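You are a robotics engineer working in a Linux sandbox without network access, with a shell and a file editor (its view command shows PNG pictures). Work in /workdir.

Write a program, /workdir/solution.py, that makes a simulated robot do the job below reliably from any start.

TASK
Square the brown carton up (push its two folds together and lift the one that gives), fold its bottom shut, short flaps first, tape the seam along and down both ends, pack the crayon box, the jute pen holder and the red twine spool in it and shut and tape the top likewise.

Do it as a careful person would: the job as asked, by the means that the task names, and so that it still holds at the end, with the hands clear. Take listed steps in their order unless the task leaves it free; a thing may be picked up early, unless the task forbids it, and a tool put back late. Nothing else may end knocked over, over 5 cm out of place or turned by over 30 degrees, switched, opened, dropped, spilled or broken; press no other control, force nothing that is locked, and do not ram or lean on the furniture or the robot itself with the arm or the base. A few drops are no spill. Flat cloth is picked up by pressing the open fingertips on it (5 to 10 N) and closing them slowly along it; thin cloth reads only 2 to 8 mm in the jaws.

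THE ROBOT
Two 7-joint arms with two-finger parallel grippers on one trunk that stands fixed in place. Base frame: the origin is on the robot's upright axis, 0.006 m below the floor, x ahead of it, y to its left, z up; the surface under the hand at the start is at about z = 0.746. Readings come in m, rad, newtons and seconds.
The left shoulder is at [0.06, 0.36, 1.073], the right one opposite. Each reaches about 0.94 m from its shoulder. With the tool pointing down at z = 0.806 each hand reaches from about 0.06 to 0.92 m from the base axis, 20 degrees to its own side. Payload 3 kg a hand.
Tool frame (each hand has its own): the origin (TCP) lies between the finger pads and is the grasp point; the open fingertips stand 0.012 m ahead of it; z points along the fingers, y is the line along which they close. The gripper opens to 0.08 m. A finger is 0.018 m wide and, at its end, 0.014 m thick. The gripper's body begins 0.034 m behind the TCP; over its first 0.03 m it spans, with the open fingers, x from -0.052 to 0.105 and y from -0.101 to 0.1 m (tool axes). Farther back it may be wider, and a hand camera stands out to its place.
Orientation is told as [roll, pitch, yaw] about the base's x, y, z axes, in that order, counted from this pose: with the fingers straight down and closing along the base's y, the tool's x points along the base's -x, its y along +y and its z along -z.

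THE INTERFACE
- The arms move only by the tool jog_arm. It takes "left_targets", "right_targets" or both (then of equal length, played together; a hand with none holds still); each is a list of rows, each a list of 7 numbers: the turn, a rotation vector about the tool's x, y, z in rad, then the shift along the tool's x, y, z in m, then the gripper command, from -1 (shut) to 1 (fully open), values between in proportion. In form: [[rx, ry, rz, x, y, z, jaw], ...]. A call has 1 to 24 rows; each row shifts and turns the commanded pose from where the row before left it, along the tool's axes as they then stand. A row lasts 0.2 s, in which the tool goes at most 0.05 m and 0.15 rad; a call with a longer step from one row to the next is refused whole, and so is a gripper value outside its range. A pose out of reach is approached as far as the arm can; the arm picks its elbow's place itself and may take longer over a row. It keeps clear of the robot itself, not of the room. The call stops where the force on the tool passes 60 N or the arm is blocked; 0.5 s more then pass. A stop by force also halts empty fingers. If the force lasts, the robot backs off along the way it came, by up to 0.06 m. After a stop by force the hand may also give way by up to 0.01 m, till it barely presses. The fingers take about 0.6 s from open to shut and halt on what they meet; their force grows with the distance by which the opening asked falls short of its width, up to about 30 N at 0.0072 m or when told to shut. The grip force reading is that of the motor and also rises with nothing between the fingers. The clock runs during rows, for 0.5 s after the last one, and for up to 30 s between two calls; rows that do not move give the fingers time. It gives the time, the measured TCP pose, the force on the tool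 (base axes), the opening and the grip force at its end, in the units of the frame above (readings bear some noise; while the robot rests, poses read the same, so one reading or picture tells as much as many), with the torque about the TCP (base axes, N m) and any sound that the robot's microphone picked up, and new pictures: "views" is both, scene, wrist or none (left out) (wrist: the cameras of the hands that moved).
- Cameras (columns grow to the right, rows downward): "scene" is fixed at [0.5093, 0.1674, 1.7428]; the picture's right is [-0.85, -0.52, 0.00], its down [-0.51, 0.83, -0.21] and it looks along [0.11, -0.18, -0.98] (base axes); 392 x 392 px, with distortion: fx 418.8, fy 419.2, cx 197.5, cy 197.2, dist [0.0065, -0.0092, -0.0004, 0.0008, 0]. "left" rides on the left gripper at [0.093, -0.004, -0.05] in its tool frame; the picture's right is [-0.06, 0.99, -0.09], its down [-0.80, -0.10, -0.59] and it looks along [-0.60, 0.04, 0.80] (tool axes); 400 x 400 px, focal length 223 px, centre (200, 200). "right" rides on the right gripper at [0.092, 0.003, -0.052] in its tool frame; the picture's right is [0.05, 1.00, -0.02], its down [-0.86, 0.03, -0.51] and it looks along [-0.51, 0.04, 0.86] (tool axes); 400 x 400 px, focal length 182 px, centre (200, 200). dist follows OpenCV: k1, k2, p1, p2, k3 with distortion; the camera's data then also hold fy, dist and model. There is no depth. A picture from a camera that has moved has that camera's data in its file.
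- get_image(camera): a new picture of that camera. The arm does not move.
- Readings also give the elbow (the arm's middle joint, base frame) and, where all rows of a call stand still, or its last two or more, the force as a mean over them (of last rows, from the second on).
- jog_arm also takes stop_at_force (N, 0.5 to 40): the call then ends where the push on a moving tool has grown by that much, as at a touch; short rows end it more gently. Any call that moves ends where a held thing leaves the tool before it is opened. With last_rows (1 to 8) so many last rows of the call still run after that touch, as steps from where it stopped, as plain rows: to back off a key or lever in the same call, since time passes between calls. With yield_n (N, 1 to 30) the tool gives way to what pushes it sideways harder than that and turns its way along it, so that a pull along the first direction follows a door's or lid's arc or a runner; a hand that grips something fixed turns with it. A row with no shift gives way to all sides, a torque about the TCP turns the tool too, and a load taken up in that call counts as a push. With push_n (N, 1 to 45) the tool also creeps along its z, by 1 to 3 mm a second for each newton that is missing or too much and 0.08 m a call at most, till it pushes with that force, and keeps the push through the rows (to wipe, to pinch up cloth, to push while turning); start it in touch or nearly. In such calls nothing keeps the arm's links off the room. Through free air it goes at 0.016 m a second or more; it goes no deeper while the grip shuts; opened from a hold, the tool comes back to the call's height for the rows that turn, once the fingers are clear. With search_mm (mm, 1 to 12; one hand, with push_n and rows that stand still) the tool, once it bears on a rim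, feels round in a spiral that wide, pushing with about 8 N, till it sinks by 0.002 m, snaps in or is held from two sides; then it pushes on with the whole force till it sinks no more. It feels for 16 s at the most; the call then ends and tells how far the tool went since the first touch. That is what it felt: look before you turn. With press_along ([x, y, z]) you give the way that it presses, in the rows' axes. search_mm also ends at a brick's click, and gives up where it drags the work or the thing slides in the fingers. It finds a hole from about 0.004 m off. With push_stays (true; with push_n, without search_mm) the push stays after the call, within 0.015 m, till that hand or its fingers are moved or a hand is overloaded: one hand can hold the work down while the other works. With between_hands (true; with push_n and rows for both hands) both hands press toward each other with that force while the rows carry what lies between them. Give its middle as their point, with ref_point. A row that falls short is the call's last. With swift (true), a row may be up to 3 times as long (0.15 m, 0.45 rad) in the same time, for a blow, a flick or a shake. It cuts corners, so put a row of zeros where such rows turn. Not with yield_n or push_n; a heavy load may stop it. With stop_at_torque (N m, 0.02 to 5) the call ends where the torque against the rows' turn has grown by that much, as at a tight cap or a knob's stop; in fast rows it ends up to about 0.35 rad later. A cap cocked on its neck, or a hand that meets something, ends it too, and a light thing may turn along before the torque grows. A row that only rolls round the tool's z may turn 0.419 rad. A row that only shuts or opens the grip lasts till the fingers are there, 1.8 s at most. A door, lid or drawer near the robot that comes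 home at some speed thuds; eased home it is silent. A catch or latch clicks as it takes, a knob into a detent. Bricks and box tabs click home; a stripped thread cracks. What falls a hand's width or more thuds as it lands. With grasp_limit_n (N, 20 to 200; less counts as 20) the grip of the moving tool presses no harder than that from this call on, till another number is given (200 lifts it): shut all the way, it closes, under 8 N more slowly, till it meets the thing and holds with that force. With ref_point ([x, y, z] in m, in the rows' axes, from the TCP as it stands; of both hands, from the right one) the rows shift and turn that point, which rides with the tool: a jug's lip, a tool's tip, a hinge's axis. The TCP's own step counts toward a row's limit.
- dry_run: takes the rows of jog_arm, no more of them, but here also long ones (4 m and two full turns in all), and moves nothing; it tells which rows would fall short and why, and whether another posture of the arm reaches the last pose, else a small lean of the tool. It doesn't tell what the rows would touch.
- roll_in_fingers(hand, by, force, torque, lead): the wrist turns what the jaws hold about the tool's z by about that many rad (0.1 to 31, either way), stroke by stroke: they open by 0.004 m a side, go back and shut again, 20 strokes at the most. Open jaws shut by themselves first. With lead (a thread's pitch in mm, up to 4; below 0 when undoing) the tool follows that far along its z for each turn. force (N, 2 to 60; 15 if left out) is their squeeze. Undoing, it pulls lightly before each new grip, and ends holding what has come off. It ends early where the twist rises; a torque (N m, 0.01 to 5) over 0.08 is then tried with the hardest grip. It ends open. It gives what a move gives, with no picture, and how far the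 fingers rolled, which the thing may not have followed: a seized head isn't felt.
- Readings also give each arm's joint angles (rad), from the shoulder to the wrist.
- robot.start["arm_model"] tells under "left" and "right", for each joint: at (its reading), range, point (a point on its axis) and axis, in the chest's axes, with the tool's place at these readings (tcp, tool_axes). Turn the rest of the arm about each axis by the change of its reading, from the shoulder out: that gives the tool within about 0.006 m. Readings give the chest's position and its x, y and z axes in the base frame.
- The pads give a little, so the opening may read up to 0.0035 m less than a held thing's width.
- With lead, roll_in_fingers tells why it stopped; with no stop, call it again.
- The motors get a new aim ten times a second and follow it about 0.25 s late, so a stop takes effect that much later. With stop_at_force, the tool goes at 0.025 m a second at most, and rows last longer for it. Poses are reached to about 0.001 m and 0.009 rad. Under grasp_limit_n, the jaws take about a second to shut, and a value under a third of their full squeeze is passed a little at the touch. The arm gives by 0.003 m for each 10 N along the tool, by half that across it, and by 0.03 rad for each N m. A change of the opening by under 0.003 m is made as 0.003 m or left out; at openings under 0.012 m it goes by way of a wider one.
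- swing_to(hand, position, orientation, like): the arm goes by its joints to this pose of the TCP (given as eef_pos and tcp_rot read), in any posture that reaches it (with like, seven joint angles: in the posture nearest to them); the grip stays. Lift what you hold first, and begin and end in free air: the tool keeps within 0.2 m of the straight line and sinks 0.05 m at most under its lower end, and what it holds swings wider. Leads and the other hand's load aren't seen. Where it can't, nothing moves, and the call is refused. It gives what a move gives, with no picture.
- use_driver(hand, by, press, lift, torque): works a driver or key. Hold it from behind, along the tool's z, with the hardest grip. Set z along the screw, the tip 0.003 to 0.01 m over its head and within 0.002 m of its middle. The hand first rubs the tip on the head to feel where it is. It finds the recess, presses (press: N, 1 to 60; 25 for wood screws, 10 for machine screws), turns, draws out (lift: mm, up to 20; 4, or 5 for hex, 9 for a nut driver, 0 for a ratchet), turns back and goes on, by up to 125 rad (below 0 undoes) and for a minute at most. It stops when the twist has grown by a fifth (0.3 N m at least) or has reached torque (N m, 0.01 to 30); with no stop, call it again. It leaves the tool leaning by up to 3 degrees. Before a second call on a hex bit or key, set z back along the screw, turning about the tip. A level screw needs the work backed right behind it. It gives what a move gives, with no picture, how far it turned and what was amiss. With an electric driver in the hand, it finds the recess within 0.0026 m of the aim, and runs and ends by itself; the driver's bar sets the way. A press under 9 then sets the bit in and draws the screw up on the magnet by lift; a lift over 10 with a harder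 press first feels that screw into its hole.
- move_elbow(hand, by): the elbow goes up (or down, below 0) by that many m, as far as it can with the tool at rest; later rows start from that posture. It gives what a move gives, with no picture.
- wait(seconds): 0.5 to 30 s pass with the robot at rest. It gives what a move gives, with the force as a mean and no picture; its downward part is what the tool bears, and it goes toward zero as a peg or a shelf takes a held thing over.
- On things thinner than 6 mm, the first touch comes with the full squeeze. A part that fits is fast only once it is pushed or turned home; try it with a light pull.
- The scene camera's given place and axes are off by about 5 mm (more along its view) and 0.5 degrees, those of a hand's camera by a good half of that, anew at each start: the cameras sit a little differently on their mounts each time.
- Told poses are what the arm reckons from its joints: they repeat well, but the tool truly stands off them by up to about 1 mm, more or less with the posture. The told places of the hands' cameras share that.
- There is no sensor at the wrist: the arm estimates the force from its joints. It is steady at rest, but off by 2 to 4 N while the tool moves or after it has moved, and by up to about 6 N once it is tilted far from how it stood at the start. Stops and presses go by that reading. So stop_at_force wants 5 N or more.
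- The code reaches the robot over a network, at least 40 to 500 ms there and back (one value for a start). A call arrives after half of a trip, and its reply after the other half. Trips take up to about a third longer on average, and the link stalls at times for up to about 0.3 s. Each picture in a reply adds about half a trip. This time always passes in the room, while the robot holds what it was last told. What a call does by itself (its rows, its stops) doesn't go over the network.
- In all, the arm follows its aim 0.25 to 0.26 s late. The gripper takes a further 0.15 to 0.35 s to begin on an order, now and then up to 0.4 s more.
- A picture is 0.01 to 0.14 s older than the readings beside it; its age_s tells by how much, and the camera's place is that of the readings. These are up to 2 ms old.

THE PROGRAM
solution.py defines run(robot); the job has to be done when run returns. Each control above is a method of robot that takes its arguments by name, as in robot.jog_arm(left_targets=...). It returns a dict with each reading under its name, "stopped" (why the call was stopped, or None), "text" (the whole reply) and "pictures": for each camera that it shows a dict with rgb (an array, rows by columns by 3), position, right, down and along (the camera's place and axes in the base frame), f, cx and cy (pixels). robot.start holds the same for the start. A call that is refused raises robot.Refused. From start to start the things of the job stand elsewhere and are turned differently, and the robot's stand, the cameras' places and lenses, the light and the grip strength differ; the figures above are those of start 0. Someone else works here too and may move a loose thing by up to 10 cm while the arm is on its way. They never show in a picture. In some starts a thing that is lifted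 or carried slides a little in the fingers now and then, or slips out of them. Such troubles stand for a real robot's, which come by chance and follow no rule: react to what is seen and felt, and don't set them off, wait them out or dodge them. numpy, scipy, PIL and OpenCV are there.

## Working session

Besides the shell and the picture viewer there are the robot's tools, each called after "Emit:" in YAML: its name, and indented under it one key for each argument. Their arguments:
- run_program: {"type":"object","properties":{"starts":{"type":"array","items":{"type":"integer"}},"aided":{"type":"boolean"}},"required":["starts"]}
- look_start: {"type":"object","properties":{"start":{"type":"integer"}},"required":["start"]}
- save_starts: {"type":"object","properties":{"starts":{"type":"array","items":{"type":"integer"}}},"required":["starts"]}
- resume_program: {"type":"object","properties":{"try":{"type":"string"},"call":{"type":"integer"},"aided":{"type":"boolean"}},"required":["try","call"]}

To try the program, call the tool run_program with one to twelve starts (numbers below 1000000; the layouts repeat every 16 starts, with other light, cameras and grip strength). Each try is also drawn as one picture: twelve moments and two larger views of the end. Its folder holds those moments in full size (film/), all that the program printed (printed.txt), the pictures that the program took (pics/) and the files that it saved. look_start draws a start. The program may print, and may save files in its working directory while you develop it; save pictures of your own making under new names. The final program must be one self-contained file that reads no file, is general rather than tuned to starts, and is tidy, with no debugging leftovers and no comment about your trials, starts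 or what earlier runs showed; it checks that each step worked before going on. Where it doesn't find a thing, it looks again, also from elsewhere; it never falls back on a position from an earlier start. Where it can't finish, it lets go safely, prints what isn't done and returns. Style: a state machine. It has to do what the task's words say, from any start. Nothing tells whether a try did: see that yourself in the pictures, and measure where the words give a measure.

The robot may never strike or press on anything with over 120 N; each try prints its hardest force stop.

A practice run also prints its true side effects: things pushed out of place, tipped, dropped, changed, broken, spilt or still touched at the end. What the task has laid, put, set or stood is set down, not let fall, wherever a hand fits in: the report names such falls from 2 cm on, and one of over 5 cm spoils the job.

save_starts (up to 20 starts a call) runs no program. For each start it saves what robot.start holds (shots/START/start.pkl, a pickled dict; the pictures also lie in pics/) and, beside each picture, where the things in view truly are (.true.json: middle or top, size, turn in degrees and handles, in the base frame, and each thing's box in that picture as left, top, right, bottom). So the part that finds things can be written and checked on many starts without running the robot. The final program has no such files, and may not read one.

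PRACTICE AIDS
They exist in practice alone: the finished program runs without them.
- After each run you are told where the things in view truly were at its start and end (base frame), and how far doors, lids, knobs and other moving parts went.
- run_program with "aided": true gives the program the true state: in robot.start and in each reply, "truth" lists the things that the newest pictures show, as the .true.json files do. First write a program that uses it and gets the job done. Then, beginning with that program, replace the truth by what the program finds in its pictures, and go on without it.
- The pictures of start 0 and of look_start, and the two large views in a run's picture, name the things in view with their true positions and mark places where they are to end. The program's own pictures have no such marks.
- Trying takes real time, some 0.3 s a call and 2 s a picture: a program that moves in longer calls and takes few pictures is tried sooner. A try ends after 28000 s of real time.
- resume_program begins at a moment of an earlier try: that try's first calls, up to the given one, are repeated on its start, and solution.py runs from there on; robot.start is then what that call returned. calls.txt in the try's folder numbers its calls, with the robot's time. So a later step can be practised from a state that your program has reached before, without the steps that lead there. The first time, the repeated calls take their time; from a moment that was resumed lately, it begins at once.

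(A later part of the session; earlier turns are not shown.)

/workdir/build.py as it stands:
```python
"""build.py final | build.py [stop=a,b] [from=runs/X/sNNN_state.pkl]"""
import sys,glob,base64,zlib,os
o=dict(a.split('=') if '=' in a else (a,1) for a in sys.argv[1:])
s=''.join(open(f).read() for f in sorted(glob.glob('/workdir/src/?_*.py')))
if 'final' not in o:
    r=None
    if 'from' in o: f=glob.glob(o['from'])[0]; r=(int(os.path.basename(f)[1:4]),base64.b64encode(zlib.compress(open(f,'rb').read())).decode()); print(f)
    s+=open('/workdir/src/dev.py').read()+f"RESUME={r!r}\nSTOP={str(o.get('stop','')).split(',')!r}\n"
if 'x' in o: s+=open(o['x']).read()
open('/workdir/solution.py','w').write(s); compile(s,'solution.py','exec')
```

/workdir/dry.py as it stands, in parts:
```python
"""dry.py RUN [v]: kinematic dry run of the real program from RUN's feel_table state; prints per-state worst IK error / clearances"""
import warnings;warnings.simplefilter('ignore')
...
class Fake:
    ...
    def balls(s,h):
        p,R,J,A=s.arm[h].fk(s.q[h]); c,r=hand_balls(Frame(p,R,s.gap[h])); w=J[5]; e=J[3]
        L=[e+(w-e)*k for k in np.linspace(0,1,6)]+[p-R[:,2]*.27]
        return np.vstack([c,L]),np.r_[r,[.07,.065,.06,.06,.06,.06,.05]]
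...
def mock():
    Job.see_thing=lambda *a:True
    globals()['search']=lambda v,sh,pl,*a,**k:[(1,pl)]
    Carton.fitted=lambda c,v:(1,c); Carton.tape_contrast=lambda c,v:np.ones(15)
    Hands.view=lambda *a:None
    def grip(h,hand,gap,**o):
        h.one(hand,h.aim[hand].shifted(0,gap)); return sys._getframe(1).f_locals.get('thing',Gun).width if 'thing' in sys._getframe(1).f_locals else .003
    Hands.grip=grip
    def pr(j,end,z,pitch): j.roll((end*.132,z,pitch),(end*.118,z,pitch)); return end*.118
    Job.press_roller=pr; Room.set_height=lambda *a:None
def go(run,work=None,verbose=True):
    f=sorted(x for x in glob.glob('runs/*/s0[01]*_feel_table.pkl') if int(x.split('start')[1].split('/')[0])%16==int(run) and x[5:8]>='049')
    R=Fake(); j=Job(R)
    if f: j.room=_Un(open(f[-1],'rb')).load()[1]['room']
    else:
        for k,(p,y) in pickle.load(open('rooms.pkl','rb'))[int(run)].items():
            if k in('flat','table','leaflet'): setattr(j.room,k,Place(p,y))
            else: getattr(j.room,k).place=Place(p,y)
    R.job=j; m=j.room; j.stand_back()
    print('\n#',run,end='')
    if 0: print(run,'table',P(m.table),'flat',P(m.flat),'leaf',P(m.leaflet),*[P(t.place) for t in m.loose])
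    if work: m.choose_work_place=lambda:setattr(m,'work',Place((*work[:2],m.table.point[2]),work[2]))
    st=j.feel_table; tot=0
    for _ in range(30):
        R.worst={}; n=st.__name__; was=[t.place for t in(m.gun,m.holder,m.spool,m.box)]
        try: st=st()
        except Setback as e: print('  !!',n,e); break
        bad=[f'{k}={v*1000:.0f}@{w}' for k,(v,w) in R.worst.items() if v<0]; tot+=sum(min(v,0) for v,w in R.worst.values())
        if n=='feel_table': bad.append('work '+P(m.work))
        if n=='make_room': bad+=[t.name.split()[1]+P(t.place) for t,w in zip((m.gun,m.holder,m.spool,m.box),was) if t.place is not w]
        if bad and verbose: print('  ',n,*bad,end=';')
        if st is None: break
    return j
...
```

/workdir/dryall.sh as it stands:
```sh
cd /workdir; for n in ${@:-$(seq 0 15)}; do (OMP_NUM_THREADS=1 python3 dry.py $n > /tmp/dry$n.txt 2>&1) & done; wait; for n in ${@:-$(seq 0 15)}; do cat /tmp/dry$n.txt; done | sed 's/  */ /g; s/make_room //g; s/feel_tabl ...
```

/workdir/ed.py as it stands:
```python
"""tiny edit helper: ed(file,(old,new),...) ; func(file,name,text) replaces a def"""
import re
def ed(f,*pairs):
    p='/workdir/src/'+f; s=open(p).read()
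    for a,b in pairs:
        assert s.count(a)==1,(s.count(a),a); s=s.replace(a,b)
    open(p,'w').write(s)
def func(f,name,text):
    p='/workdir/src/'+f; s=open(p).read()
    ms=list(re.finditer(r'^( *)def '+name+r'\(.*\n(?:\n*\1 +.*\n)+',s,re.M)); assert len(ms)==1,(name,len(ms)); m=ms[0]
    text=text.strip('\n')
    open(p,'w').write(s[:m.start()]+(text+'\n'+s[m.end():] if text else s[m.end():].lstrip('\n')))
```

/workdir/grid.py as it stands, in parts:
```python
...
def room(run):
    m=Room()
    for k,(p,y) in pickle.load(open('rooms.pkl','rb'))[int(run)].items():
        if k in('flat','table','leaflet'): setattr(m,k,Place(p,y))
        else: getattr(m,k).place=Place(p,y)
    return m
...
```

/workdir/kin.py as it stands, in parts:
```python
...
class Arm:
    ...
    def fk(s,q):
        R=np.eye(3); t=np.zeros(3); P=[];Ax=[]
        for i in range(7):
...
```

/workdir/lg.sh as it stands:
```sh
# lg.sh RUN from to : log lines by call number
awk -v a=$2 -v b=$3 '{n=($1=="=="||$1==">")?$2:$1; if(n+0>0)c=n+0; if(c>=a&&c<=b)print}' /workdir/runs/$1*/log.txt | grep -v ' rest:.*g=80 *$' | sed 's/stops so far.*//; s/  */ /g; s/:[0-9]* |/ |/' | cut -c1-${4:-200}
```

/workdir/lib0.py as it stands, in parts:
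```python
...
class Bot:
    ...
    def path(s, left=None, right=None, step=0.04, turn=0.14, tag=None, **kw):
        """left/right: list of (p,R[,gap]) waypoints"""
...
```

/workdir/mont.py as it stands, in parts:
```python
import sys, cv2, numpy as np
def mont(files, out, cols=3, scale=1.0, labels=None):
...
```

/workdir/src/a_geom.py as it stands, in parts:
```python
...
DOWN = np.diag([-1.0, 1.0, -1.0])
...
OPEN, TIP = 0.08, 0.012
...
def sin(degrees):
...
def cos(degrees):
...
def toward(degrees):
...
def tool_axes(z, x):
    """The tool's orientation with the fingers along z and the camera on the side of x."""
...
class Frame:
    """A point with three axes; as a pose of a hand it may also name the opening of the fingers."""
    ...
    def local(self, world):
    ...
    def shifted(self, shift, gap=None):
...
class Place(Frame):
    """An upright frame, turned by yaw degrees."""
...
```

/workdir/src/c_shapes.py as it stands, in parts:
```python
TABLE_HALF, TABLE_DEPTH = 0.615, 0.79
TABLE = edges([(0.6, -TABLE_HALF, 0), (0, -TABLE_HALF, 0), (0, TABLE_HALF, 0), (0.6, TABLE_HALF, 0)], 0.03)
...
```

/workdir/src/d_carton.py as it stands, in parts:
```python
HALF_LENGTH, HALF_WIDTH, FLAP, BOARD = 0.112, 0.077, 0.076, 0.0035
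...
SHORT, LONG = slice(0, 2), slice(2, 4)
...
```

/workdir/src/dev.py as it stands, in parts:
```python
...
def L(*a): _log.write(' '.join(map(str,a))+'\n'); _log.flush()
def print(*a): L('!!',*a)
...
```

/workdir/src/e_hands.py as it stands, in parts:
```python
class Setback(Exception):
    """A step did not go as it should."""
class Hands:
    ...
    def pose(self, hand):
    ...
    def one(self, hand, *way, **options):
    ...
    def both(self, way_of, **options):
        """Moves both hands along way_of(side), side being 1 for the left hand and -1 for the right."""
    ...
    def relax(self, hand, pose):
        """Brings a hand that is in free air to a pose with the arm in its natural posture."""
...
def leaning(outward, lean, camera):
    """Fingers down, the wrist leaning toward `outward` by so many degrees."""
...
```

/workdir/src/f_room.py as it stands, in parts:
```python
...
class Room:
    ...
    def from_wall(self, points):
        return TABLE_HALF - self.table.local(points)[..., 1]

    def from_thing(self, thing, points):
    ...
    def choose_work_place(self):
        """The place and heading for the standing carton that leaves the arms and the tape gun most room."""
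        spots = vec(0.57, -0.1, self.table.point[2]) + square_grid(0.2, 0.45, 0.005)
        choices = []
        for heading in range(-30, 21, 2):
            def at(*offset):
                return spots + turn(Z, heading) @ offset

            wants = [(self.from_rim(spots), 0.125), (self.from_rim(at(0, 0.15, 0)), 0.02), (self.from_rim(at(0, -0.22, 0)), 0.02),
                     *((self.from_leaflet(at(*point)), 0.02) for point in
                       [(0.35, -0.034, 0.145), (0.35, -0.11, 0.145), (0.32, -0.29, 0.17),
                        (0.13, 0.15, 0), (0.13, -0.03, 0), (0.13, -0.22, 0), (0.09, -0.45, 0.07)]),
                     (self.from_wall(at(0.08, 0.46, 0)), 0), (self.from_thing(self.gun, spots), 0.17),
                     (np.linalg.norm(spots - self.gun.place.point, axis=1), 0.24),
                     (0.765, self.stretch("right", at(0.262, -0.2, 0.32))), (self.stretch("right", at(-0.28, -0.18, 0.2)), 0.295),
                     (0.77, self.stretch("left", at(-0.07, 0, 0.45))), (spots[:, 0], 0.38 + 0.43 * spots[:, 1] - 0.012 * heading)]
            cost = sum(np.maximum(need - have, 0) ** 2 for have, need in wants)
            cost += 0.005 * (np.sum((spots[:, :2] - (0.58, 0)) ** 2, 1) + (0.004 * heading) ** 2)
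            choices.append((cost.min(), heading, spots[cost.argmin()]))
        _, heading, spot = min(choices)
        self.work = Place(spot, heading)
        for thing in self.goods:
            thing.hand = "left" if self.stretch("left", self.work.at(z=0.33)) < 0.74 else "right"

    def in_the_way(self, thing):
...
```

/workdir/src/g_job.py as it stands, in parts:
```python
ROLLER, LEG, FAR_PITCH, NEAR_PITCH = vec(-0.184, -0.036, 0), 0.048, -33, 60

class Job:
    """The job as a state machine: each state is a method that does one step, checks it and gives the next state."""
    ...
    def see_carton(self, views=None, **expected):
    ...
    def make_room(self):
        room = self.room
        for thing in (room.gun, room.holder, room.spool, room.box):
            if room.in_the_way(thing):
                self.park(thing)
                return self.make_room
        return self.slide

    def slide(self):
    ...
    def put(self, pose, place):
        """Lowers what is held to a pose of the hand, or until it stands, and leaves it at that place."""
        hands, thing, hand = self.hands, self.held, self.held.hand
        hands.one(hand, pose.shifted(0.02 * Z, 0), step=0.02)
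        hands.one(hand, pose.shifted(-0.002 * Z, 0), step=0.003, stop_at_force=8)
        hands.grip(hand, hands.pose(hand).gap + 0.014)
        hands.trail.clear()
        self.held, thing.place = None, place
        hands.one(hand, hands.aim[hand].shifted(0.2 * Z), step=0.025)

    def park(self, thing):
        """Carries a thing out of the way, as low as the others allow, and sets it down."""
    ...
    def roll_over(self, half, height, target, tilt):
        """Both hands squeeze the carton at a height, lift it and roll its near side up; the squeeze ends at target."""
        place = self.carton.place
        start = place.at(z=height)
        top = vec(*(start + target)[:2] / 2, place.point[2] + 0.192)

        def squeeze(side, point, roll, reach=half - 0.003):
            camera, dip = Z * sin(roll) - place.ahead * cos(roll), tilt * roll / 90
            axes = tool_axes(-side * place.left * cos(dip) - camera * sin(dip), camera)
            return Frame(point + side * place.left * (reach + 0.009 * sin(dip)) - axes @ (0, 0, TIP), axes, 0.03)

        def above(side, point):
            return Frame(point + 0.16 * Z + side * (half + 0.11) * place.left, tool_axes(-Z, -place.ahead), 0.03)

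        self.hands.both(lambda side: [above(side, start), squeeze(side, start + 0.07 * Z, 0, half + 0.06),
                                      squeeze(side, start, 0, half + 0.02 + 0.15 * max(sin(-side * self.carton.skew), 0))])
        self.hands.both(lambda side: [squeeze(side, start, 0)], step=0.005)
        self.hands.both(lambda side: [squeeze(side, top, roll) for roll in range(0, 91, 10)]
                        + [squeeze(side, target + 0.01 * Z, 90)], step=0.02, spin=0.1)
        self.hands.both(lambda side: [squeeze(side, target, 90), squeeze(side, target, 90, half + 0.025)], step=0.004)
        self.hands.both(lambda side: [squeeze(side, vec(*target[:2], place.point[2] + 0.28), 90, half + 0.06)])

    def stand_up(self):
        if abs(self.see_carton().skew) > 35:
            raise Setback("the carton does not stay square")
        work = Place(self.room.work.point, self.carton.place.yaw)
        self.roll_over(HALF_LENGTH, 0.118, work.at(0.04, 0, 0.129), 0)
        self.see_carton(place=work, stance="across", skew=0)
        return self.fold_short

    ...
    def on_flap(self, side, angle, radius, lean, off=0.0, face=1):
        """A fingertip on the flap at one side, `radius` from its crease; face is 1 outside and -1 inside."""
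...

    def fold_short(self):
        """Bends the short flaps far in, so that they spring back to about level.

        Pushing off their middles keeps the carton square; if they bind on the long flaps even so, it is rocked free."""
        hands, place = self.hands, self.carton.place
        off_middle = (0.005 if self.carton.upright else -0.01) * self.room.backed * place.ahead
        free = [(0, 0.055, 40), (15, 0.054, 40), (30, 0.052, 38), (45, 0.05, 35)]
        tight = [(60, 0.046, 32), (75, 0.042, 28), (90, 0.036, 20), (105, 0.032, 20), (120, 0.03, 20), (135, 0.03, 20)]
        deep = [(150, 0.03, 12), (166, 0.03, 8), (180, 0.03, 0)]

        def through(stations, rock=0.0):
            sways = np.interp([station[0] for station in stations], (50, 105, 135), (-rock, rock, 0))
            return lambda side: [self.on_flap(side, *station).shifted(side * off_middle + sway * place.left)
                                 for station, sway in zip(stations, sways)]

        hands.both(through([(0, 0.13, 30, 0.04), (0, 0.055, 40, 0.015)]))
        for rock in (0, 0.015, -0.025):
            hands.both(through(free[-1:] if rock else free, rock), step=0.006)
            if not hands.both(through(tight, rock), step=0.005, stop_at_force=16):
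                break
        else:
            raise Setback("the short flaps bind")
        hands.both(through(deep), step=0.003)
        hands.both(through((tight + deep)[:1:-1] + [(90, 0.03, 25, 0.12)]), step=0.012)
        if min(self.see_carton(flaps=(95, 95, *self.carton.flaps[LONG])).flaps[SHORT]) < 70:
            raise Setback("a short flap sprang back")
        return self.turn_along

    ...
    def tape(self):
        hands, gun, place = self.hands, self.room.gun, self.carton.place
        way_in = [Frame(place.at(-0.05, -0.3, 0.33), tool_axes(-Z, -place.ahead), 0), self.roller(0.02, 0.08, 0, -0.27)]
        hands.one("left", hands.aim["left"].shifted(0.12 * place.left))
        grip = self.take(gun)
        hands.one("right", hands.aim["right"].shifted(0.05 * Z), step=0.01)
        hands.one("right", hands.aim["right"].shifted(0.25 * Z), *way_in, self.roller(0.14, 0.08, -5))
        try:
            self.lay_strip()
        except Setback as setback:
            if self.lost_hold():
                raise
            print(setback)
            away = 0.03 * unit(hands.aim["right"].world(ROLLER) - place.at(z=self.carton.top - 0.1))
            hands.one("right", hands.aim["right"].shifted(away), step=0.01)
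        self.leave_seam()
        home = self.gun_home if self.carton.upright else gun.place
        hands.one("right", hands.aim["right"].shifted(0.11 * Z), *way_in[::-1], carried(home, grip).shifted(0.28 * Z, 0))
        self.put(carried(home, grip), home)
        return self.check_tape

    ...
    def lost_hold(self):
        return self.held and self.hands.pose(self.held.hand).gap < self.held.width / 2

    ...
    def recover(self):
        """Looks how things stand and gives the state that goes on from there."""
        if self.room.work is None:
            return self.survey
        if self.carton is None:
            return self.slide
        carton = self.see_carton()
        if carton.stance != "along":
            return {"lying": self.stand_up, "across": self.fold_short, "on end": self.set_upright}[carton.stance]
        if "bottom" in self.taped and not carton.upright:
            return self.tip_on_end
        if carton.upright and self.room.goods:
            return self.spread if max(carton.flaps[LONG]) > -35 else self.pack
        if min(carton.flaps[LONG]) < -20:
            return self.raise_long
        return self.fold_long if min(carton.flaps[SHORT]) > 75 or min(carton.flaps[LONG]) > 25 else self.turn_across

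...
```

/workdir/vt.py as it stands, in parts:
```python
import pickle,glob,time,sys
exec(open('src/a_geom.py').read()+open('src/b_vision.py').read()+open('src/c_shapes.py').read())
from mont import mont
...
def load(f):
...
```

Emit:
resume_program:
  try: "062_start25"
  call: 109
  aided: true

```text
start 25: the program ran to its end; ended at 239 s after 16 calls; force stops 1, the hardest at 60 N; side effects: carton left bottom is still touched; carton right bottom is still touched; picture: runs/063_start25/film.png
truly, at the start (base frame, m): brown carton middle [0.494, -0.051, 0.743], turned -87.0 degrees; crayon box middle [0.675, 0.24, 0.754], turned -153.0 degrees; brown carton inside top [0.447, -0.053, 0.82], turned -87.0 degrees; jute pen holder middle [0.54, 0.223, 0.777], turned 162.0 degrees; red twine spool middle [0.486, 0.124, 0.763], turned -13.0 degrees; brown carton back top flap middle [0.594, -0.195, 0.752], turned to 0.0 degrees (shut 90.0, open 0.0); brown carton right top flap middle [0.592, -0.23, 0.746], turned to -0.0 degrees (shut 90.0, open 0.0); brown carton back wall middle [0.503, -0.2, 0.752], turned to 178.0 degrees (shut 90.0, open 0.0); carton leaflet middle [0.833, -0.125, 0.874], turned -95.0 degrees; brown carton right wall middle [0.505, -0.236, 0.746], turned to 2.0 degrees (shut 90.0, open 0.0); brown carton front top flap middle [0.585, -0.045, 0.743], turned to 0.0 degrees (shut 90.0, open 0.0); red tape gun middle [0.536, -0.422, 0.77], turned 64.0 degrees; brown carton left top flap middle [0.579, -0.01, 0.75], turned to 0.0 degrees (shut 90.0, open 0.0); brown carton back bottom flap middle [0.412, -0.206, 0.752], turned to 0.0 degrees (shut 90.0, open 0.0); brown carton right bottom flap middle [0.417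, -0.24, 0.746], turned to -0.0 degrees (shut 90.0, open 0.0); brown carton left wall middle [0.492, -0.016, 0.75], turned to 2.0 degrees (shut 90.0, open 0.0)
truly, at the end (base frame, m): brown carton middle [0.387, 0.04, 0.87], turned -98.0 degrees; crayon box middle [0.666, 0.264, 0.765], turned -160.0 degrees; brown carton inside top [0.463, 0.029, 0.917], turned -98.0 degrees; jute pen holder middle [0.404, 0.332, 0.777], turned 162.0 degrees; red twine spool middle [0.54, 0.369, 0.763], turned -13.0 degrees; brown carton left wall middle [0.479, 0.138, 0.87], turned to 88.7 degrees (shut 90.0, open 0.0); brown carton left bottom flap middle [0.474, 0.109, 0.895], turned to 129.9 degrees (shut 90.0, open 0.0); brown carton right bottom flap middle [0.452, -0.052, 0.898], turned to 124.1 degrees (shut 90.0, open 0.0); brown carton right wall middle [0.447, -0.084, 0.87], turned to 88.8 degrees (shut 90.0, open 0.0); brown carton left top flap middle [0.479, 0.138, 0.783], turned to 0.0 degrees (shut 90.0, open 0.0); brown carton right top flap middle [0.447, -0.083, 0.783], turned to 0.0 degrees (shut 90.0, open 0.0); brown carton back wall middle [0.539, 0.015, 0.87], turned to 91.2 degrees (shut 90.0, open 0.0); brown carton back bottom flap middle [0.539, 0.015, 0.962], turned to 0.0 degrees (shut 90.0, open 0.0); brown carton front bottom flap middle [0.387, 0.04, 0.962], turned to 0.1 degrees (shut 90.0, open 0.0); brown carton back top flap middle [0.539, 0.015, 0.779], turned to 0.5 degrees (shut 90.0, open 0.0); brown carton front top flap middle [0.388, 0.04, 0.779], turned to 1.0 degrees (shut 90.0, open 0.0)
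truly, parts that move: brown carton back top flap turns from 90 (shut) to 0 (open) degrees: 0 at the start, 0 to 0.9 on the way, 0.5 at the end; brown carton right top flap turns from 90 (shut) to 0 (open) degrees: -0 at the start, -0 to -0 on the way, 0 at the end; brown carton back wall turns from 90 (shut) to 0 (open) degrees: 178 at the start, 86 to 178 on the way, 91.2 at the end; brown carton right wall turns from 90 (shut) to 0 (open) degrees: 2 at the start, 2 to 94 on the way, 88.8 at the end; brown carton front top flap turns from 90 (shut) to 0 (open) degrees: 0 at the start, 0 to 1.1 on the way, 1 at the end; brown carton left top flap turns from 90 (shut) to 0 (open) degrees: 0 at the start, 0 to 0 on the way, 0 at the end; brown carton back bottom flap turns from 90 (shut) to 0 (open) degrees: 0 at the start, 0 to 0 on the way, 0 at the end; brown carton right bottom flap turns from 90 (shut) to 0 (open) degrees: -0 at the start, -0 to 124.1 on the way, 124.1 at the end
```

```bash
cd /workdir && grep -E '^(@|EXC|!!)' runs/063*/log.txt; bash lg.sh 062_start24 42 55 170;  bash lg.sh 062_start24 86 93 190
```

```text
@ 10 87.7 9.0 9.5 0.1 0.0 -97.0 -2,2,2 1,-5,2 
@ 20 88.1 17.0 18.8 0.1 0.0 -98.0 0,5,3 1,-5,2 
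@ 30 88.6 26.3 29.6 0.1 0.0 -98.0 -1,4,4 2,-6,3 
@ 40 88.7 37.1 40.0 0.1 0.0 -98.0 0,2,6 2,-4,4 
@ 50 88.8 46.8 49.4 0.1 0.0 -98.0 -1,1,8 2,0,7 
@ 58 88.8 55.4 56.9 0.1 0.0 -98.0 -1,0,8 1,0,9 
@ 66 88.8 62.1 63.1 0.1 0.0 -98.0 -2,-2,10 3,2,10 
@ 74 88.8 70.1 69.6 0.1 0.0 -98.0 -2,-4,9 1,3,10 
@ 82 88.8 76.5 75.8 0.1 0.0 -98.0 0,-4,10 2,3,10 
@ 88 88.8 82.5 81.5 0.1 0.0 -98.0 -1,-5,10 0,5,9 
@ 94 88.8 87.9 86.2 0.1 0.0 -98.0 -1,-6,8 0,5,10 
@ 100 88.8 93.1 90.6 0.1 0.0 -98.0 -1,-6,8 2,6,9 
@ 110 88.8 102.5 99.4 0.1 0.0 -98.0 1,-8,8 2,8,9 
@ 120 88.8 112.9 107.6 0.1 0.0 -98.0 0,-7,7 3,9,5 
@ 135 88.7 129.8 124.1 0.1 0.0 -98.0 -1,-4,6 2,7,7 
!! Not done: shutting and taping the bottom, packing the crayon box, packing the twine spool, packing the pen holder, shutting and taping the top
 42 put | r 244,-627,965 F=1,0,-2 g=64 
== 42 make_room t=85 LW=2
 43 make_way | l 350,271,1080 F=-1,0,1 g=80 
 45 approach | r 782,-350,977 F=0,1,-1 g=72 
 46 approach | r 783,-350,887 F=0,0,-1 g=72 
 > 47 find crayon box 0.42 752,-342,732/-10.5
 > 47 polish 752,-342,732/-10.3 [50. 25.8 23.1]
 48 approach | r 783,-349,808 F=-1,1,-1 g=72 
 > 49 find crayon box 0.33 753,-342,732/-10.3
 > 49 polish 754,-342,732/-10.4 [50. 24.8 23.9]
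 50 take | r 785,-348,768 e=-1,0,12 r=0 F=-4,1,3 g=72 row 12 (right hand): changed by as much as was asked; the co box:825,-328,742/-9
!! make_room: the fingers met something on the way down to the crayon box
 51 retrace | r 784,-349,806 F=0,2,-2 g=72 
 52 retrace | r 784,-350,886 F=0,1,-1 g=72 
 53 retrace | r 784,-350,976 F=1,0,0 g=72 
 54 let_go | l 350,271,1080 F=-1,-2,1 g=80 
 55 let_go | r 785,-350,1044 F=0,0,-1 g=72 
== 55 recover t=106 LW=2
== 55 slide t=106 LW=2
 86 square | r 552,-340,949 F=-1,1,-2 g=80 LW=73 wall:553,-319,880/0
== 86 stand_up t=176 LW=73
 > 91 fitted 0.41 lying 550,-282,732/1.2 (0, 0, 0, 0) skew 14 moved 0,-20 err -2,-5
 92 roll_over | l 536,-109,930 e=-11,29,80 r=4 F=-5,-1,-1 g=30 | r 554,-468,924 e=0,-6,74 r=4 F=-3,0,-2 g=30 row 20 (left hand): the arm was blocked; the commanded pose carton:552,-277,733/-
!! stand_up: stopped in row 20 (left hand): the arm was blocked; the commanded pose is now the measured one
 93 retrace | l 536,-105,929 e=121,8,-203 r=93 F=-3,0,0 g=30 | r 554,-468,927 e=128,-49,-205 r=94 F=-3,1,-1 g=30 row 2 (left hand): the arm was blocked; the commanded pose i the left forearm
```

```bash
cd /workdir && grep -E '^  (93|94|96|97) ' runs/062_start24/log.txt | sed 's/.*pose i//' | cut -c1-250; grep choose_work runs/062_start24/log.txt; ls runs/062_start24/film; cat pv.py; python3 -c "
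from PIL import Image
im=Image.open('runs/062_start24/film.png'); print(im.size)"
```

```text
  the left forearm leant on something, up to 34 N
  94 let_go:1310 | l 536,-106,1032 F=-2,2,0 g=80    the left wrist leant on something, up to 13 N
  the left wrist leant on something, up to 49 N
  97 retrace:490 | l 536,-108,1031 F=-4,0,0 g=80 | r 556,-470,1038 e=1,-2,-4 r=1 F=-3,2,-2 g=80   
  > 13 choose_work_place work 550,-265,732/2.0 flat 441,-500,732/-42.0 table 326,-365,732/-38.6 leaflet 645,-647,732/-39.0
00_0s.png
01_22s.png
02_34s.png
03_54s.png
04_75s.png
05_98s.png
06_110s.png
07_136s.png
08_165s.png
09_198s.png
10_221s.png
11_257s.png
"""pv.py RUN call,call,.. [scale] [cols]: montage of the program's pictures -> v/a.png"""
import sys,glob,pickle,cv2,numpy as np
from mont import mont
d=glob.glob(f'/workdir/runs/{sys.argv[1]}*')[0]
ims=[];ls=[]
for c in sys.argv[2].split(','):
    if c[0]=='f': f=glob.glob(f'{d}/film/{int(c[1:]):02d}_*')[0]; im=cv2.imread(f); ims.append(cv2.resize(im,None,fx=400/im.shape[0],fy=400/im.shape[0],interpolation=cv2.INTER_AREA)); ls.append(f[-12:]); continue
    s,cam,p,t,T=pickle.load(open(f'{d}/p{int(c):03d}.pkl','rb')); ims.append(np.ascontiguousarray(np.uint8(p['rgb'])[...,::-1])); ls.append(f'{c} {s} {cam}')
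mont(ims,'/workdir/v/a.png',int(sys.argv[4]) if len(sys.argv)>4 else min(3,len(ims)),float(sys.argv[3]) if len(sys.argv)>3 else 1,ls)
(1280, 1000)
```

```bash
cd /workdir && python3 pv.py 062_start24 f09,2,3 1 && echo ok
```

```text
ok
```

View /workdir/v/a.png

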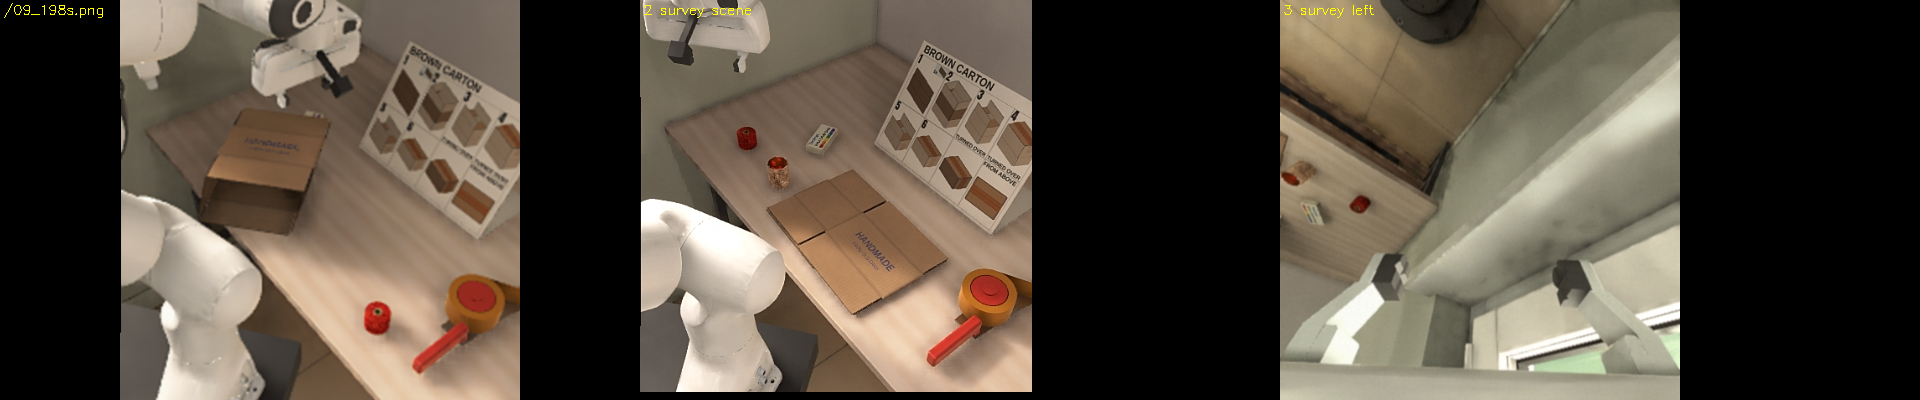

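```bash
cd /workdir && sed -i "s/    R.job=j; m=j.room; j.stand_back()/    R.job=j; m=j.room; m.backed=1; j.stand_back()/" dry.py && for w in "0.53,-0.305,6" "0.52,-0.32,10" "0.535,-0.30,10" "0.54,-0.285,12" "0.525,-0.30,14" "0.53,-0.32,2"; do (python3 dry.py 8 "($w)" | tr -d '\n' | sed 's/  */ /g; s/make_room //g; s/feel_table //' | cut -c1-520; echo) & done; wait
```

```text
# 8 work [ 540 -285 730]/12; rq4=-2@make_way:3 lIK=-0@approach:5 holder[668 -24 730]/-39; !! the crayon box is out of reach

# 8 work [ 530 -305 730]/6; rq4=-2@make_way:3 lIK=-0@approach:5 holder[658 -36 730]/-39; slide lwall=-4@stand_back:3; stand_up lwall=-31@roll_over:14 rleaf=-13@roll_over:14; check_tape arms=-0@rest:4; tip_on_end lwall=-91@roll_over:14; set_upright lwall=-23@roll_over:14; !! pack the crayon box is out of reach

# 8 work [ 530 -320 730]/2; rq4=-2@make_way:3 lIK=-0@approach:5 holder[649 -48 730]/-39; slide lwall=-4@stand_back:3; stand_up lwall=-56@roll_over:14 rleaf=-5@roll_over:19; tip_on_end lwall=-88@roll_over:14; set_upright lwall=-40@roll_over:14; !! pack the crayon box is out of reach

# 8 work [ 520 -320 730]/10; rq4=-2@make_way:3 lIK=-0@approach:5 holder[649 -48 730]/-39; slide lwall=-4@stand_back:3; stand_up lwall=-8@roll_over:14 rleaf=-33@roll_over:14; tape arms=-8@lay_strip:7; check_tape arms=-29@rest:4; tip_on_end lIK=-91@roll_over:19 lwall=-103@rest:4 lq7=-4@roll_over:20 lq6=-5@roll_over:16 lq2=-5@roll_over:14; set_upright rleaf=-1@roll_over:19; !! pack the crayon box is out of reach

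# 8 work [ 535 -300 730]/10; rq4=-2@make_way:3 lIK=-0@approach:5 holder[668 -24 730]/-39; slide lwall=-4@stand_back:3; stand_up lwall=-10@roll_over:19 rleaf=-33@roll_over:14; check_tape arms=-18@rest:4; tip_on_end lIK=-92@roll_over:19 lwall=-115@rest:4 lq7=-5@roll_over:20 lq6=-4@roll_over:16 lq2=-5@roll_over:14; set_upright lwall=-11@roll_over:14 rleaf=-0@roll_over:19; !! pack the crayon box is out of reach

# 8 work [ 525 -300 730]/14; rq4=-2@make_way:3 lIK=-0@approach:5 holder[658 -36 730]/-39; slide lwall=-4@stand_back:3; stand_up lwall=-1@roll_over:19 rleaf=-43@roll_over:14; tape rq4=-5@tape:17 rIK=-270@put:3 rq2=-5@put:4; check_tape rIK=-272@rest:4 arms=-55@rest:4 rq4=-5@rest:4; tip_on_end lIK=-58@roll_over:19 rIK=-246@roll_over:14 lwall=-107@rest:4 rleaf=-71@roll_over:14 rq4=-5@roll_over:14 lq7=-3@roll_over:20 lq6=-4@roll_over:17 rq2=-5@roll_over:14 lq2=-5@roll_over:14 rq3=-5@roll_over:20; set_upright rIK=-279@re
```

```bash
cd /workdir
cat > x.py <<'E'

def run(robot):
    j=Job(robot); h=j.hands; res={}
    h.one('right',Frame((0.3,-0.55,1.15),DOWN))
    for w in [(.55,-.265,2),(.535,-.30,6),(.54,-.285,10),(.53,-.31,-4)]:
      for half,tilt in ((HALF_LENGTH,0),(HALF_WIDTH,8)):
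        place=Place((*w[:2],.757),w[2]); o=toward(place.yaw+130); p=Frame(place.point+.4*Z+.2*o,leaning(o,5,o),OPEN); out=[]
        start=place.at(z=.12); target=place.at(.04,0,.125); top=place.at(.02,0,.192)
        def squeeze(point, roll, reach=half - 0.003):
            camera, dip = Z * sin(roll) - place.ahead * cos(roll), tilt * roll / 90
            axes = tool_axes(-place.left * cos(dip) - camera * sin(dip), camera)
            return Frame(point + place.left * (reach + 0.009 * sin(dip)) - axes @ (0, 0, TIP), axes, 0.03)
        try:
            h.one('left',p); h.relax('left',p); out.append(h.state['left_joint angles'])
            for q in [Frame(start + 0.16 * Z + (half + 0.11) * place.left, tool_axes(-Z, -place.ahead), 0.03),squeeze(start+.07*Z,0,half+.06),squeeze(start,0,half+.02),squeeze(top,0),squeeze(top,90),squeeze(target,90,half+.025),squeeze(target+.15*Z,90,half+.06)]:
                h.one('left',q); out.append(h.state['left_joint angles'])
        except Setback as e: L(w,e)
        res[w,half]=out
    pickle.dump(res,open('res.pkl','wb'))
E
python3 build.py x=x.py
cat > /tmp/w.py <<'E'
import sys; sys.path.insert(0,'/workdir'); rn=sys.argv[1]; sys.argv=['x']
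from dry import *
R=Fake(); T=Place((.326,-.365,.732),-38.6)
for k,v in pickle.load(open(f'runs/{rn}/res.pkl','rb')).items():
    o=[]
    for q in v:
        R.q['left']=np.array(q); c,r=R.balls('left'); d=TABLE_HALF-T.local(c)[:,1]-r; J=R.arm['left'].fk(R.q['left'])[2]
        o.append(f'e{d[-7]*1000:.0f}/w{d[-2]*1000:.0f}')
    print(k,*o,'elbow',np.int32(R.arm['left'].fk(np.array(v[2]))[2][[3,5]]*100).tolist(),np.array(v[2]))
E
```

```text
(no output)
```

Emit:
run_program:
  starts: [3]
  aided: true

```text
start 3: the program ran to its end; ended at 165 s after 73 calls; force stops 0; side effects: none; picture: runs/064_start3/film.png
truly, at the start (base frame, m): brown carton middle [0.631, 0.188, 0.739], turned -56.0 degrees; crayon box middle [0.754, 0.366, 0.748], turned -105.0 degrees; brown carton inside top [0.592, 0.161, 0.815], turned -56.0 degrees; jute pen holder middle [0.522, 0.391, 0.77], turned -63.0 degrees; red twine spool middle [0.594, 0.473, 0.758], turned 172.0 degrees; brown carton back bottom flap middle [0.64, 0.012, 0.748], turned to 0.0 degrees (shut 90.0, open 0.0); brown carton right bottom flap middle [0.663, -0.014, 0.741], turned to -0.0 degrees (shut 90.0, open 0.0); brown carton front bottom flap middle [0.555, 0.136, 0.739], turned to 0.0 degrees (shut 90.0, open 0.0); brown carton left bottom flap middle [0.539, 0.167, 0.745], turned to 0.0 degrees (shut 90.0, open 0.0); brown carton back wall middle [0.715, 0.064, 0.748], turned to 178.0 degrees (shut 90.0, open 0.0); brown carton left wall middle [0.611, 0.217, 0.745], turned to 2.0 degrees (shut 90.0, open 0.0); red tape gun middle [0.72, -0.248, 0.766], turned -38.0 degrees; brown carton back top flap middle [0.791, 0.116, 0.748], turned to 0.0 degrees (shut 90.0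, open 0.0); brown carton left top flap middle [0.683, 0.266, 0.745], turned to 0.0 degrees (shut 90.0, open 0.0); brown carton front top flap middle [0.706, 0.239, 0.739], turned to 0.0 degrees (shut 90.0, open 0.0)
truly, at the end (base frame, m): brown carton middle [0.631, 0.188, 0.739], turned -56.0 degrees; crayon box middle [0.754, 0.366, 0.748], turned -105.0 degrees; brown carton inside top [0.592, 0.161, 0.815], turned -56.0 degrees; jute pen holder middle [0.522, 0.391, 0.77], turned -63.0 degrees; red twine spool middle [0.594, 0.473, 0.758], turned 172.0 degrees; red tape gun middle [0.72, -0.248, 0.766], turned -38.0 degrees; brown carton right bottom flap middle [0.663, -0.014, 0.741], turned to -0.0 degrees (shut 90.0, open 0.0); brown carton back bottom flap middle [0.64, 0.012, 0.748], turned to 0.0 degrees (shut 90.0, open 0.0); brown carton back wall middle [0.715, 0.064, 0.748], turned to 178.0 degrees (shut 90.0, open 0.0); brown carton front bottom flap middle [0.555, 0.136, 0.739], turned to 0.0 degrees (shut 90.0, open 0.0); brown carton left bottom flap middle [0.539, 0.167, 0.745], turned to 0.0 degrees (shut 90.0, open 0.0)
truly, parts that move: brown carton back bottom flap turns from 90 (shut) to 0 (open) degrees: 0 at the start, 0 to 0 on the way, 0 at the end; brown carton right bottom flap turns from 90 (shut) to 0 (open) degrees: -0 at the start, -0 to -0 on the way, -0 at the end; brown carton front bottom flap turns from 90 (shut) to 0 (open) degrees: 0 at the start, 0 to 0 on the way, 0 at the end; brown carton left bottom flap turns from 90 (shut) to 0 (open) degrees: 0 at the start, 0 to 0 on the way, 0 at the end; brown carton back wall turns from 90 (shut) to 0 (open) degrees: 178 at the start, 178 to 178 on the way, 178 at the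 end; brown carton left wall turns from 90 (shut) to 0 (open) degrees: 2 at the start, 2 to 2 on the way, 2 at the end; brown carton back top flap turns from 90 (shut) to 0 (open) degrees: 0 at the start, 0 to 0 on the way, 0 at the end; brown carton left top flap turns from 90 (shut) to 0 (open) degrees: 0 at the start, 0 to 0 on the way, 0 at the end
```

```bash
cd /workdir && cat runs/064*/log.txt; python3 /tmp/w.py 064_start3
```

```text
((0.55, -0.265, 2), 0.112) e164/w278 e133/w162 e19/w62 e13/w87 e31/w99 e13/w98 e-7/w62 e20/w47 elbow [[29, 33, 129], [50, 12, 102]] [-0.08  0.61  0.63  2.07  1.86  1.04 -1.18]
((0.55, -0.265, 2), 0.077) e163/w278 e138/w185 e-7/w87 e-2/w113 e15/w125 e15/w138 e-3/w101 e13/w85 elbow [[32, 34, 126], [50, 8, 103]] [-0.17  0.75  0.82  1.98  1.81  0.88 -1.21]
((0.535, -0.3, 6), 0.112) e176/w322 e151/w204 e62/w115 e57/w137 e72/w148 e41/w145 e20/w108 e46/w97 elbow [[27, 29, 130], [46, 8, 103]] [ 0.13  0.54  0.51  2.11  2.09  1.05 -1.25]
((0.535, -0.3, 6), 0.077) e175/w322 e157/w225 e32/w136 e37/w159 e52/w170 e29/w180 e11/w144 e21/w133 elbow [[30, 30, 127], [47, 5, 103]] [-0.    0.68  0.73  2.    2.06  0.9  -1.32]
((0.54, -0.285, 10), 0.112) e177/w323 e153/w202 e89/w120 e84/w140 e95/w148 e62/w144 e39/w107 e72/w100 elbow [[25, 27, 132], [44, 9, 103]] [ 0.28  0.46  0.34  2.19  2.23  1.13 -1.27]
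((0.54, -0.285, 10), 0.077) e177/w322 e159/w221 e67/w140 e65/w159 e78/w170 e49/w177 e29/w141 e50/w133 elbow [[27, 28, 130], [45, 6, 103]] [ 0.15  0.56  0.54  2.09  2.22  1.   -1.33]
((0.53, -0.31, -4), 0.112) e165/w298 e136/w190 e-21/w85 e-12/w114 e6/w128 e3/w126 e-10/w91 e-4/w73 elbow [[33, 35, 124], [51, 8, 102]] [-0.2   0.83  0.88  1.93  1.62  0.85 -1.11]
((0.53, -0.31, -4), 0.077) e165/w298 e142/w214 e-51/w113 e-27/w143 e-9/w157 e16/w171 e2/w134 e-1/w113 elbow [[36, 36, 119], [51, 4, 102]] [-0.27  1.06  1.1   1.85  1.47  0.62 -1.11]
```

```bash
cd /workdir && ls runs/062_start24/pics | head -8 | tr '\n' ' '; python3 - <<'E'
import pickle,glob,numpy as np,cv2
from mont import mont
np.set_printoptions(precision=2,suppress=True)
st=pickle.load(open('shots/8/start.pkl','rb')); ims=[st['pictures']['left']]; print(st['left_eef_pos'],st['left_elbow'])
for f in sorted(glob.glob('runs/062_start24/p*.pkl')):
    s,c,p,t,T=pickle.load(open(f,'rb'))
    if c=='left': print(f[-7:-4],np.array(p['position']),np.array(p['along']),end=' | ')
    if f[-7:-4] in('003','089','090') and c=='left': ims.append(p)
mont([np.ascontiguousarray(np.uint8(p['rgb'])[...,::-1]) for p in ims],'v/a.png',3,1,['']*3); pickle.dump(ims,open('/tmp/ims.pkl','wb'))
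E
```

```text
000_left.json 000_left.png 000_right.json 000_right.png 000_scene.json 000_scene.png 002_scene.json 002_scene.png [0.4827, -0.0458, 1.019] [0.1592, 0.2711, 1.3711]
003 [0.27 0.27 1.25] [ 0.62 -0.01 -0.79] | 008 [ 0.47 -0.22  1.14] [-0.13 -0.67 -0.73] | 059 [ 0.35 -0.22  1.07] [ 0.22 -0.65 -0.73] | 069 [ 0.36 -0.08  1.07] [ 0.45 -0.52 -0.73] | 077 [ 0.36 -0.08  1.07] [ 0.44 -0.52 -0.73] | 090 [ 0.35 -0.04  1.17] [ 0.45 -0.51 -0.73] | 103 [ 0.36 -0.06  1.17] [ 0.44 -0.52 -0.73] | 108 [ 0.36 -0.06  1.17] [ 0.45 -0.51 -0.73] | 121 [ 0.36 -0.06  1.17] [ 0.44 -0.52 -0.73] | 126 [ 0.36 -0.06  1.17] [ 0.44 -0.52 -0.73] | 135 [ 0.36 -0.06  1.17] [ 0.45 -0.51 -0.73] | 140 [ 0.36 -0.06  1.17] [ 0.45 -0.52 -0.73] | 
```

View /workdir/v/a.png

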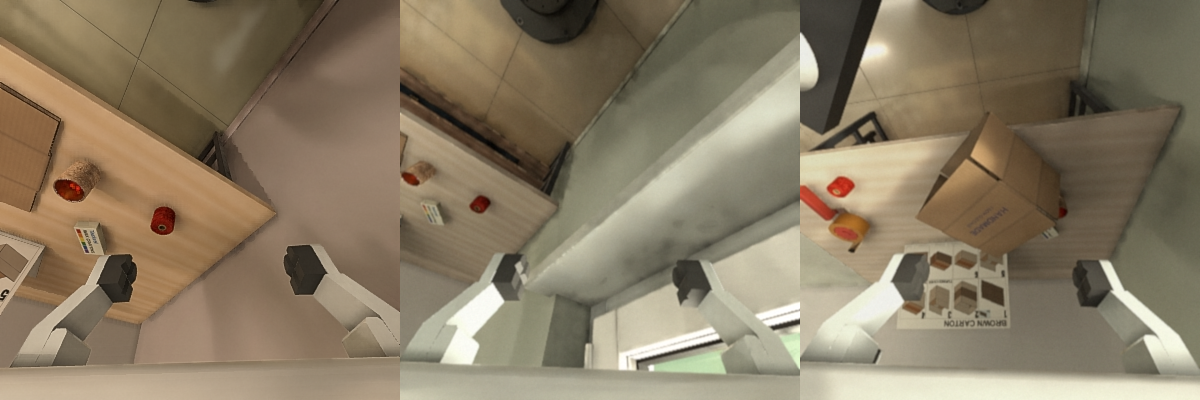

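```bash
cd /workdir && cat > /tmp/s.py <<'E'
import sys; sys.path.insert(0,'/workdir'); sys.argv=['x']
from dry import *
np.set_printoptions(precision=3)
T=Place((.326,-.365,.732),-38.6); p=pickle.load(open('/tmp/ims.pkl','rb'))[1]
o=T.local(p['position'])
def ray(u,v): return (np.array(p['along'])+(u-200)/p['f']*np.array(p['right'])+(v-200)/p['f']*np.array(p['down']))@T.axes
def hit(u,v,ax,val): r=ray(u,v); return o+r*(val-o[ax])/r[ax]
print('cam',o,'table corner',hit(158,207,2,0),'floor/wall',hit(250,55,2,-.726),hit(200,118,2,-.726))
for wy in (.62,.64,.66):
    h=hit(147,298,1,wy); print(wy,h,'sill edge',hit(260,168,2,h[2]),hit(400,45,2,h[2]))
import cv2; cv2.imwrite('/workdir/v/a.png',cv2.resize(np.uint8(p['rgb'])[150:400,60:310,::-1],None,fx=2.4,fy=2.4))
E
python3 /tmp/s.py
```

```text
cam [-0.441  0.463  0.515] table corner [0.    0.619 0.   ] floor/wall [-0.576  0.646 -0.726] [-0.172  0.648 -0.726]
0.62 [-0.089  0.62   0.348] sill edge [-0.407  0.562  0.348] [-0.527  0.56   0.348]
0.64 [-0.044  0.64   0.327] sill edge [-0.403  0.575  0.327] [-0.538  0.572  0.327]
0.66 [0.001 0.66  0.306] sill edge [-0.399  0.588  0.306] [-0.549  0.584  0.306]
```

View /workdir/v/a.png

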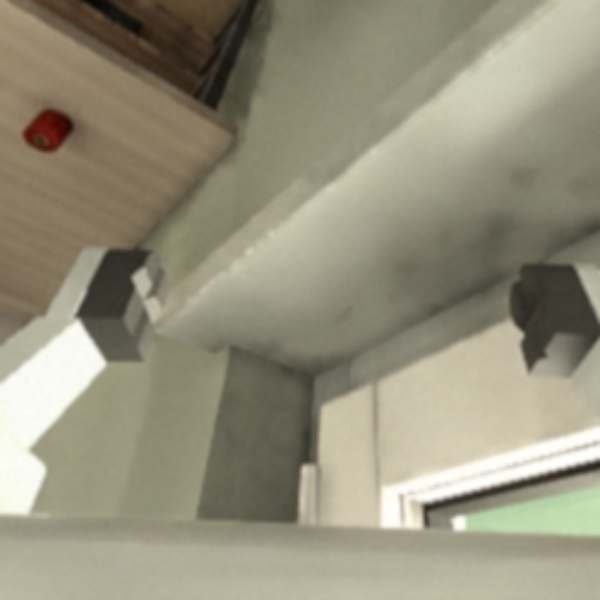

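```bash
cd /workdir && cat > /tmp/e.py <<'E'
import sys; sys.path.insert(0,'/workdir')
from ed import *
ed('f_room.py',('''        return TABLE_HALF - self.table.local(points)[..., 1]
''','''        """The distance from the wall along the table's left end, and from the window sill in front of it."""
        x, y, _ = np.moveaxis(self.table.local(points), -1, 0)
        return TABLE_HALF - y - SILL * (x < 0.05)
'''),('self.from_wall(at(0.08, 0.46, 0))','self.from_wall(at(0.08, 0.45, 0))'))
ed('c_shapes.py',('TABLE_HALF, TABLE_DEPTH = 0.615, 0.79','TABLE_HALF, SILL = 0.615, 0.035'))
func('g_job.py','fold_short','''
    def fold_short(self):
        """Bends the short flaps far in, so that they spring back to about level.

        They bind on the long flaps unless the carton is square, and pushing off their middles keeps it so."""
        hands, carton = self.hands, self.carton
        off_middle = (0.006, 0.01, 0.002, 0.007)[self.setbacks["fold_short"]] * self.room.backed * (1 if carton.upright else -1)
        free = [(0, 0.055, 40), (15, 0.054, 40), (30, 0.052, 38), (45, 0.05, 35)]
        tight = [(60, 0.046, 32), (75, 0.042, 28), (90, 0.036, 20), (105, 0.032, 20), (120, 0.03, 20), (135, 0.03, 20)]
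        deep = [(150, 0.03, 12), (166, 0.03, 8), (180, 0.03, 0)]

        def through(stations):
            return lambda side: [self.on_flap(side, *s).shifted(side * off_middle * carton.place.ahead) for s in stations]

        hands.both(through([(0, 0.13, 30, 0.04), (0, 0.055, 40, 0.015)]))
        hands.both(through(free), step=0.006)
        if hands.both(through(tight), step=0.005, stop_at_force=20):
            raise Setback("the short flaps bind")
        hands.both(through(deep), step=0.003)
        hands.both(through((tight + deep)[:1:-1] + [(90, 0.03, 25, 0.12)]), step=0.012)
        if min(self.see_carton(flaps=(95, 95, *carton.flaps[LONG])).flaps[SHORT]) < 70:
            raise Setback("a short flap sprang back")
        return self.turn_along
''')
ed('g_job.py',('''        self.hands.both(lambda side: [above(side, start), squeeze(side, start + 0.07 * Z, 0, half + 0.06),
                                      squeeze(side, start, 0, half + 0.02 + 0.15 * max(sin(-side * self.carton.skew), 0))])
''','''        def beside(side, point):
            return squeeze(side, point, 0, half + 0.025 + 0.12 * max(sin(-side * self.carton.skew), 0))

        self.hands.both(lambda side: [above(side, start), beside(side, start + 0.08 * Z), beside(side, start)])
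'''),('90, half + 0.06)])','90, half + 0.035)])'),
('0), 0.048, -33, 60','0), 0.044, -33, 60'),
('''        return self.held and self.hands.pose(self.held.hand).gap < self.held.width / 2''',
'''        slipped = "left the tool" in (self.hands.state["stopped"] or "")
        return self.held and (slipped or self.hands.pose(self.held.hand).gap < self.held.width / 2)'''),
('''        if self.carton is None:
            return self.slide''','''        if self.carton is None:
            return self.make_room'''),
('''                self.park(thing)
''','''                self.park(thing)
                if room.in_the_way(thing):
                    raise Setback(f"there is no room for the {thing.name}")
'''),
('''        hands.one(hand, pose.shifted(0.02 * Z, 0), step=0.02)
''','''        if self.lost_hold():
            raise Setback(f"the {thing.name} has slipped out")
        hands.one(hand, pose.shifted(0.02 * Z, 0), step=0.02)
'''))
E
python3 /tmp/e.py && bash dryall.sh 8 9 | cut -c1-420 && python3 build.py
```

```text
# 8 work [ 539 -280 730]/4; !! the pen holder has slipped out

# 9 work [464 30 738]/-6; !! the tape gun has slipped out
```

```bash
cd /workdir && sed -i 's/    Job.see_thing=lambda \*a:True/    Job.see_thing=lambda *a:True; Job.lost_hold=lambda j:False/' dry.py && bash dryall.sh 8 9 | cut -c1-420 && python3 build.py
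```

```text
# 8 work [ 539 -280 730]/4; holder[ 733 -230 730]/-39; spool[707 -94 730]/-39; slide lwall=-4@stand_back:3; stand_up lwall=-36@roll_over:17; tip_on_end lwall=-71@roll_over:17; set_upright lwall=-22@roll_over:17; pack lwall=-1@make_way:3; pack lwall=-1@make_way:3; pack lwall=-1@make_way:3; tape rleaf=-15@lay_strip:7;
# 9 work [464 30 738]/-6; gun[ 472 -485 738]/60; holder[401 317 738]/-5; spool[526 367 738]/-5; box[695 233 738]/45; stand_up lwall=-182@roll_over:17 lq3=-1@rest:4 lq2=-5@roll_over:17; fold_short lwall=-165@fold_short:13; turn_along lwall=-167@swivel:8; fold_long lwall=-160@fold_long:6; tape lwall=-168@tape:3 rq5=-1@lay_strip:17; check_tape lwall=-149@rest:4; tip_on_end lwall=-175@roll_over:17 lq2=-5@roll_over:17; se
```

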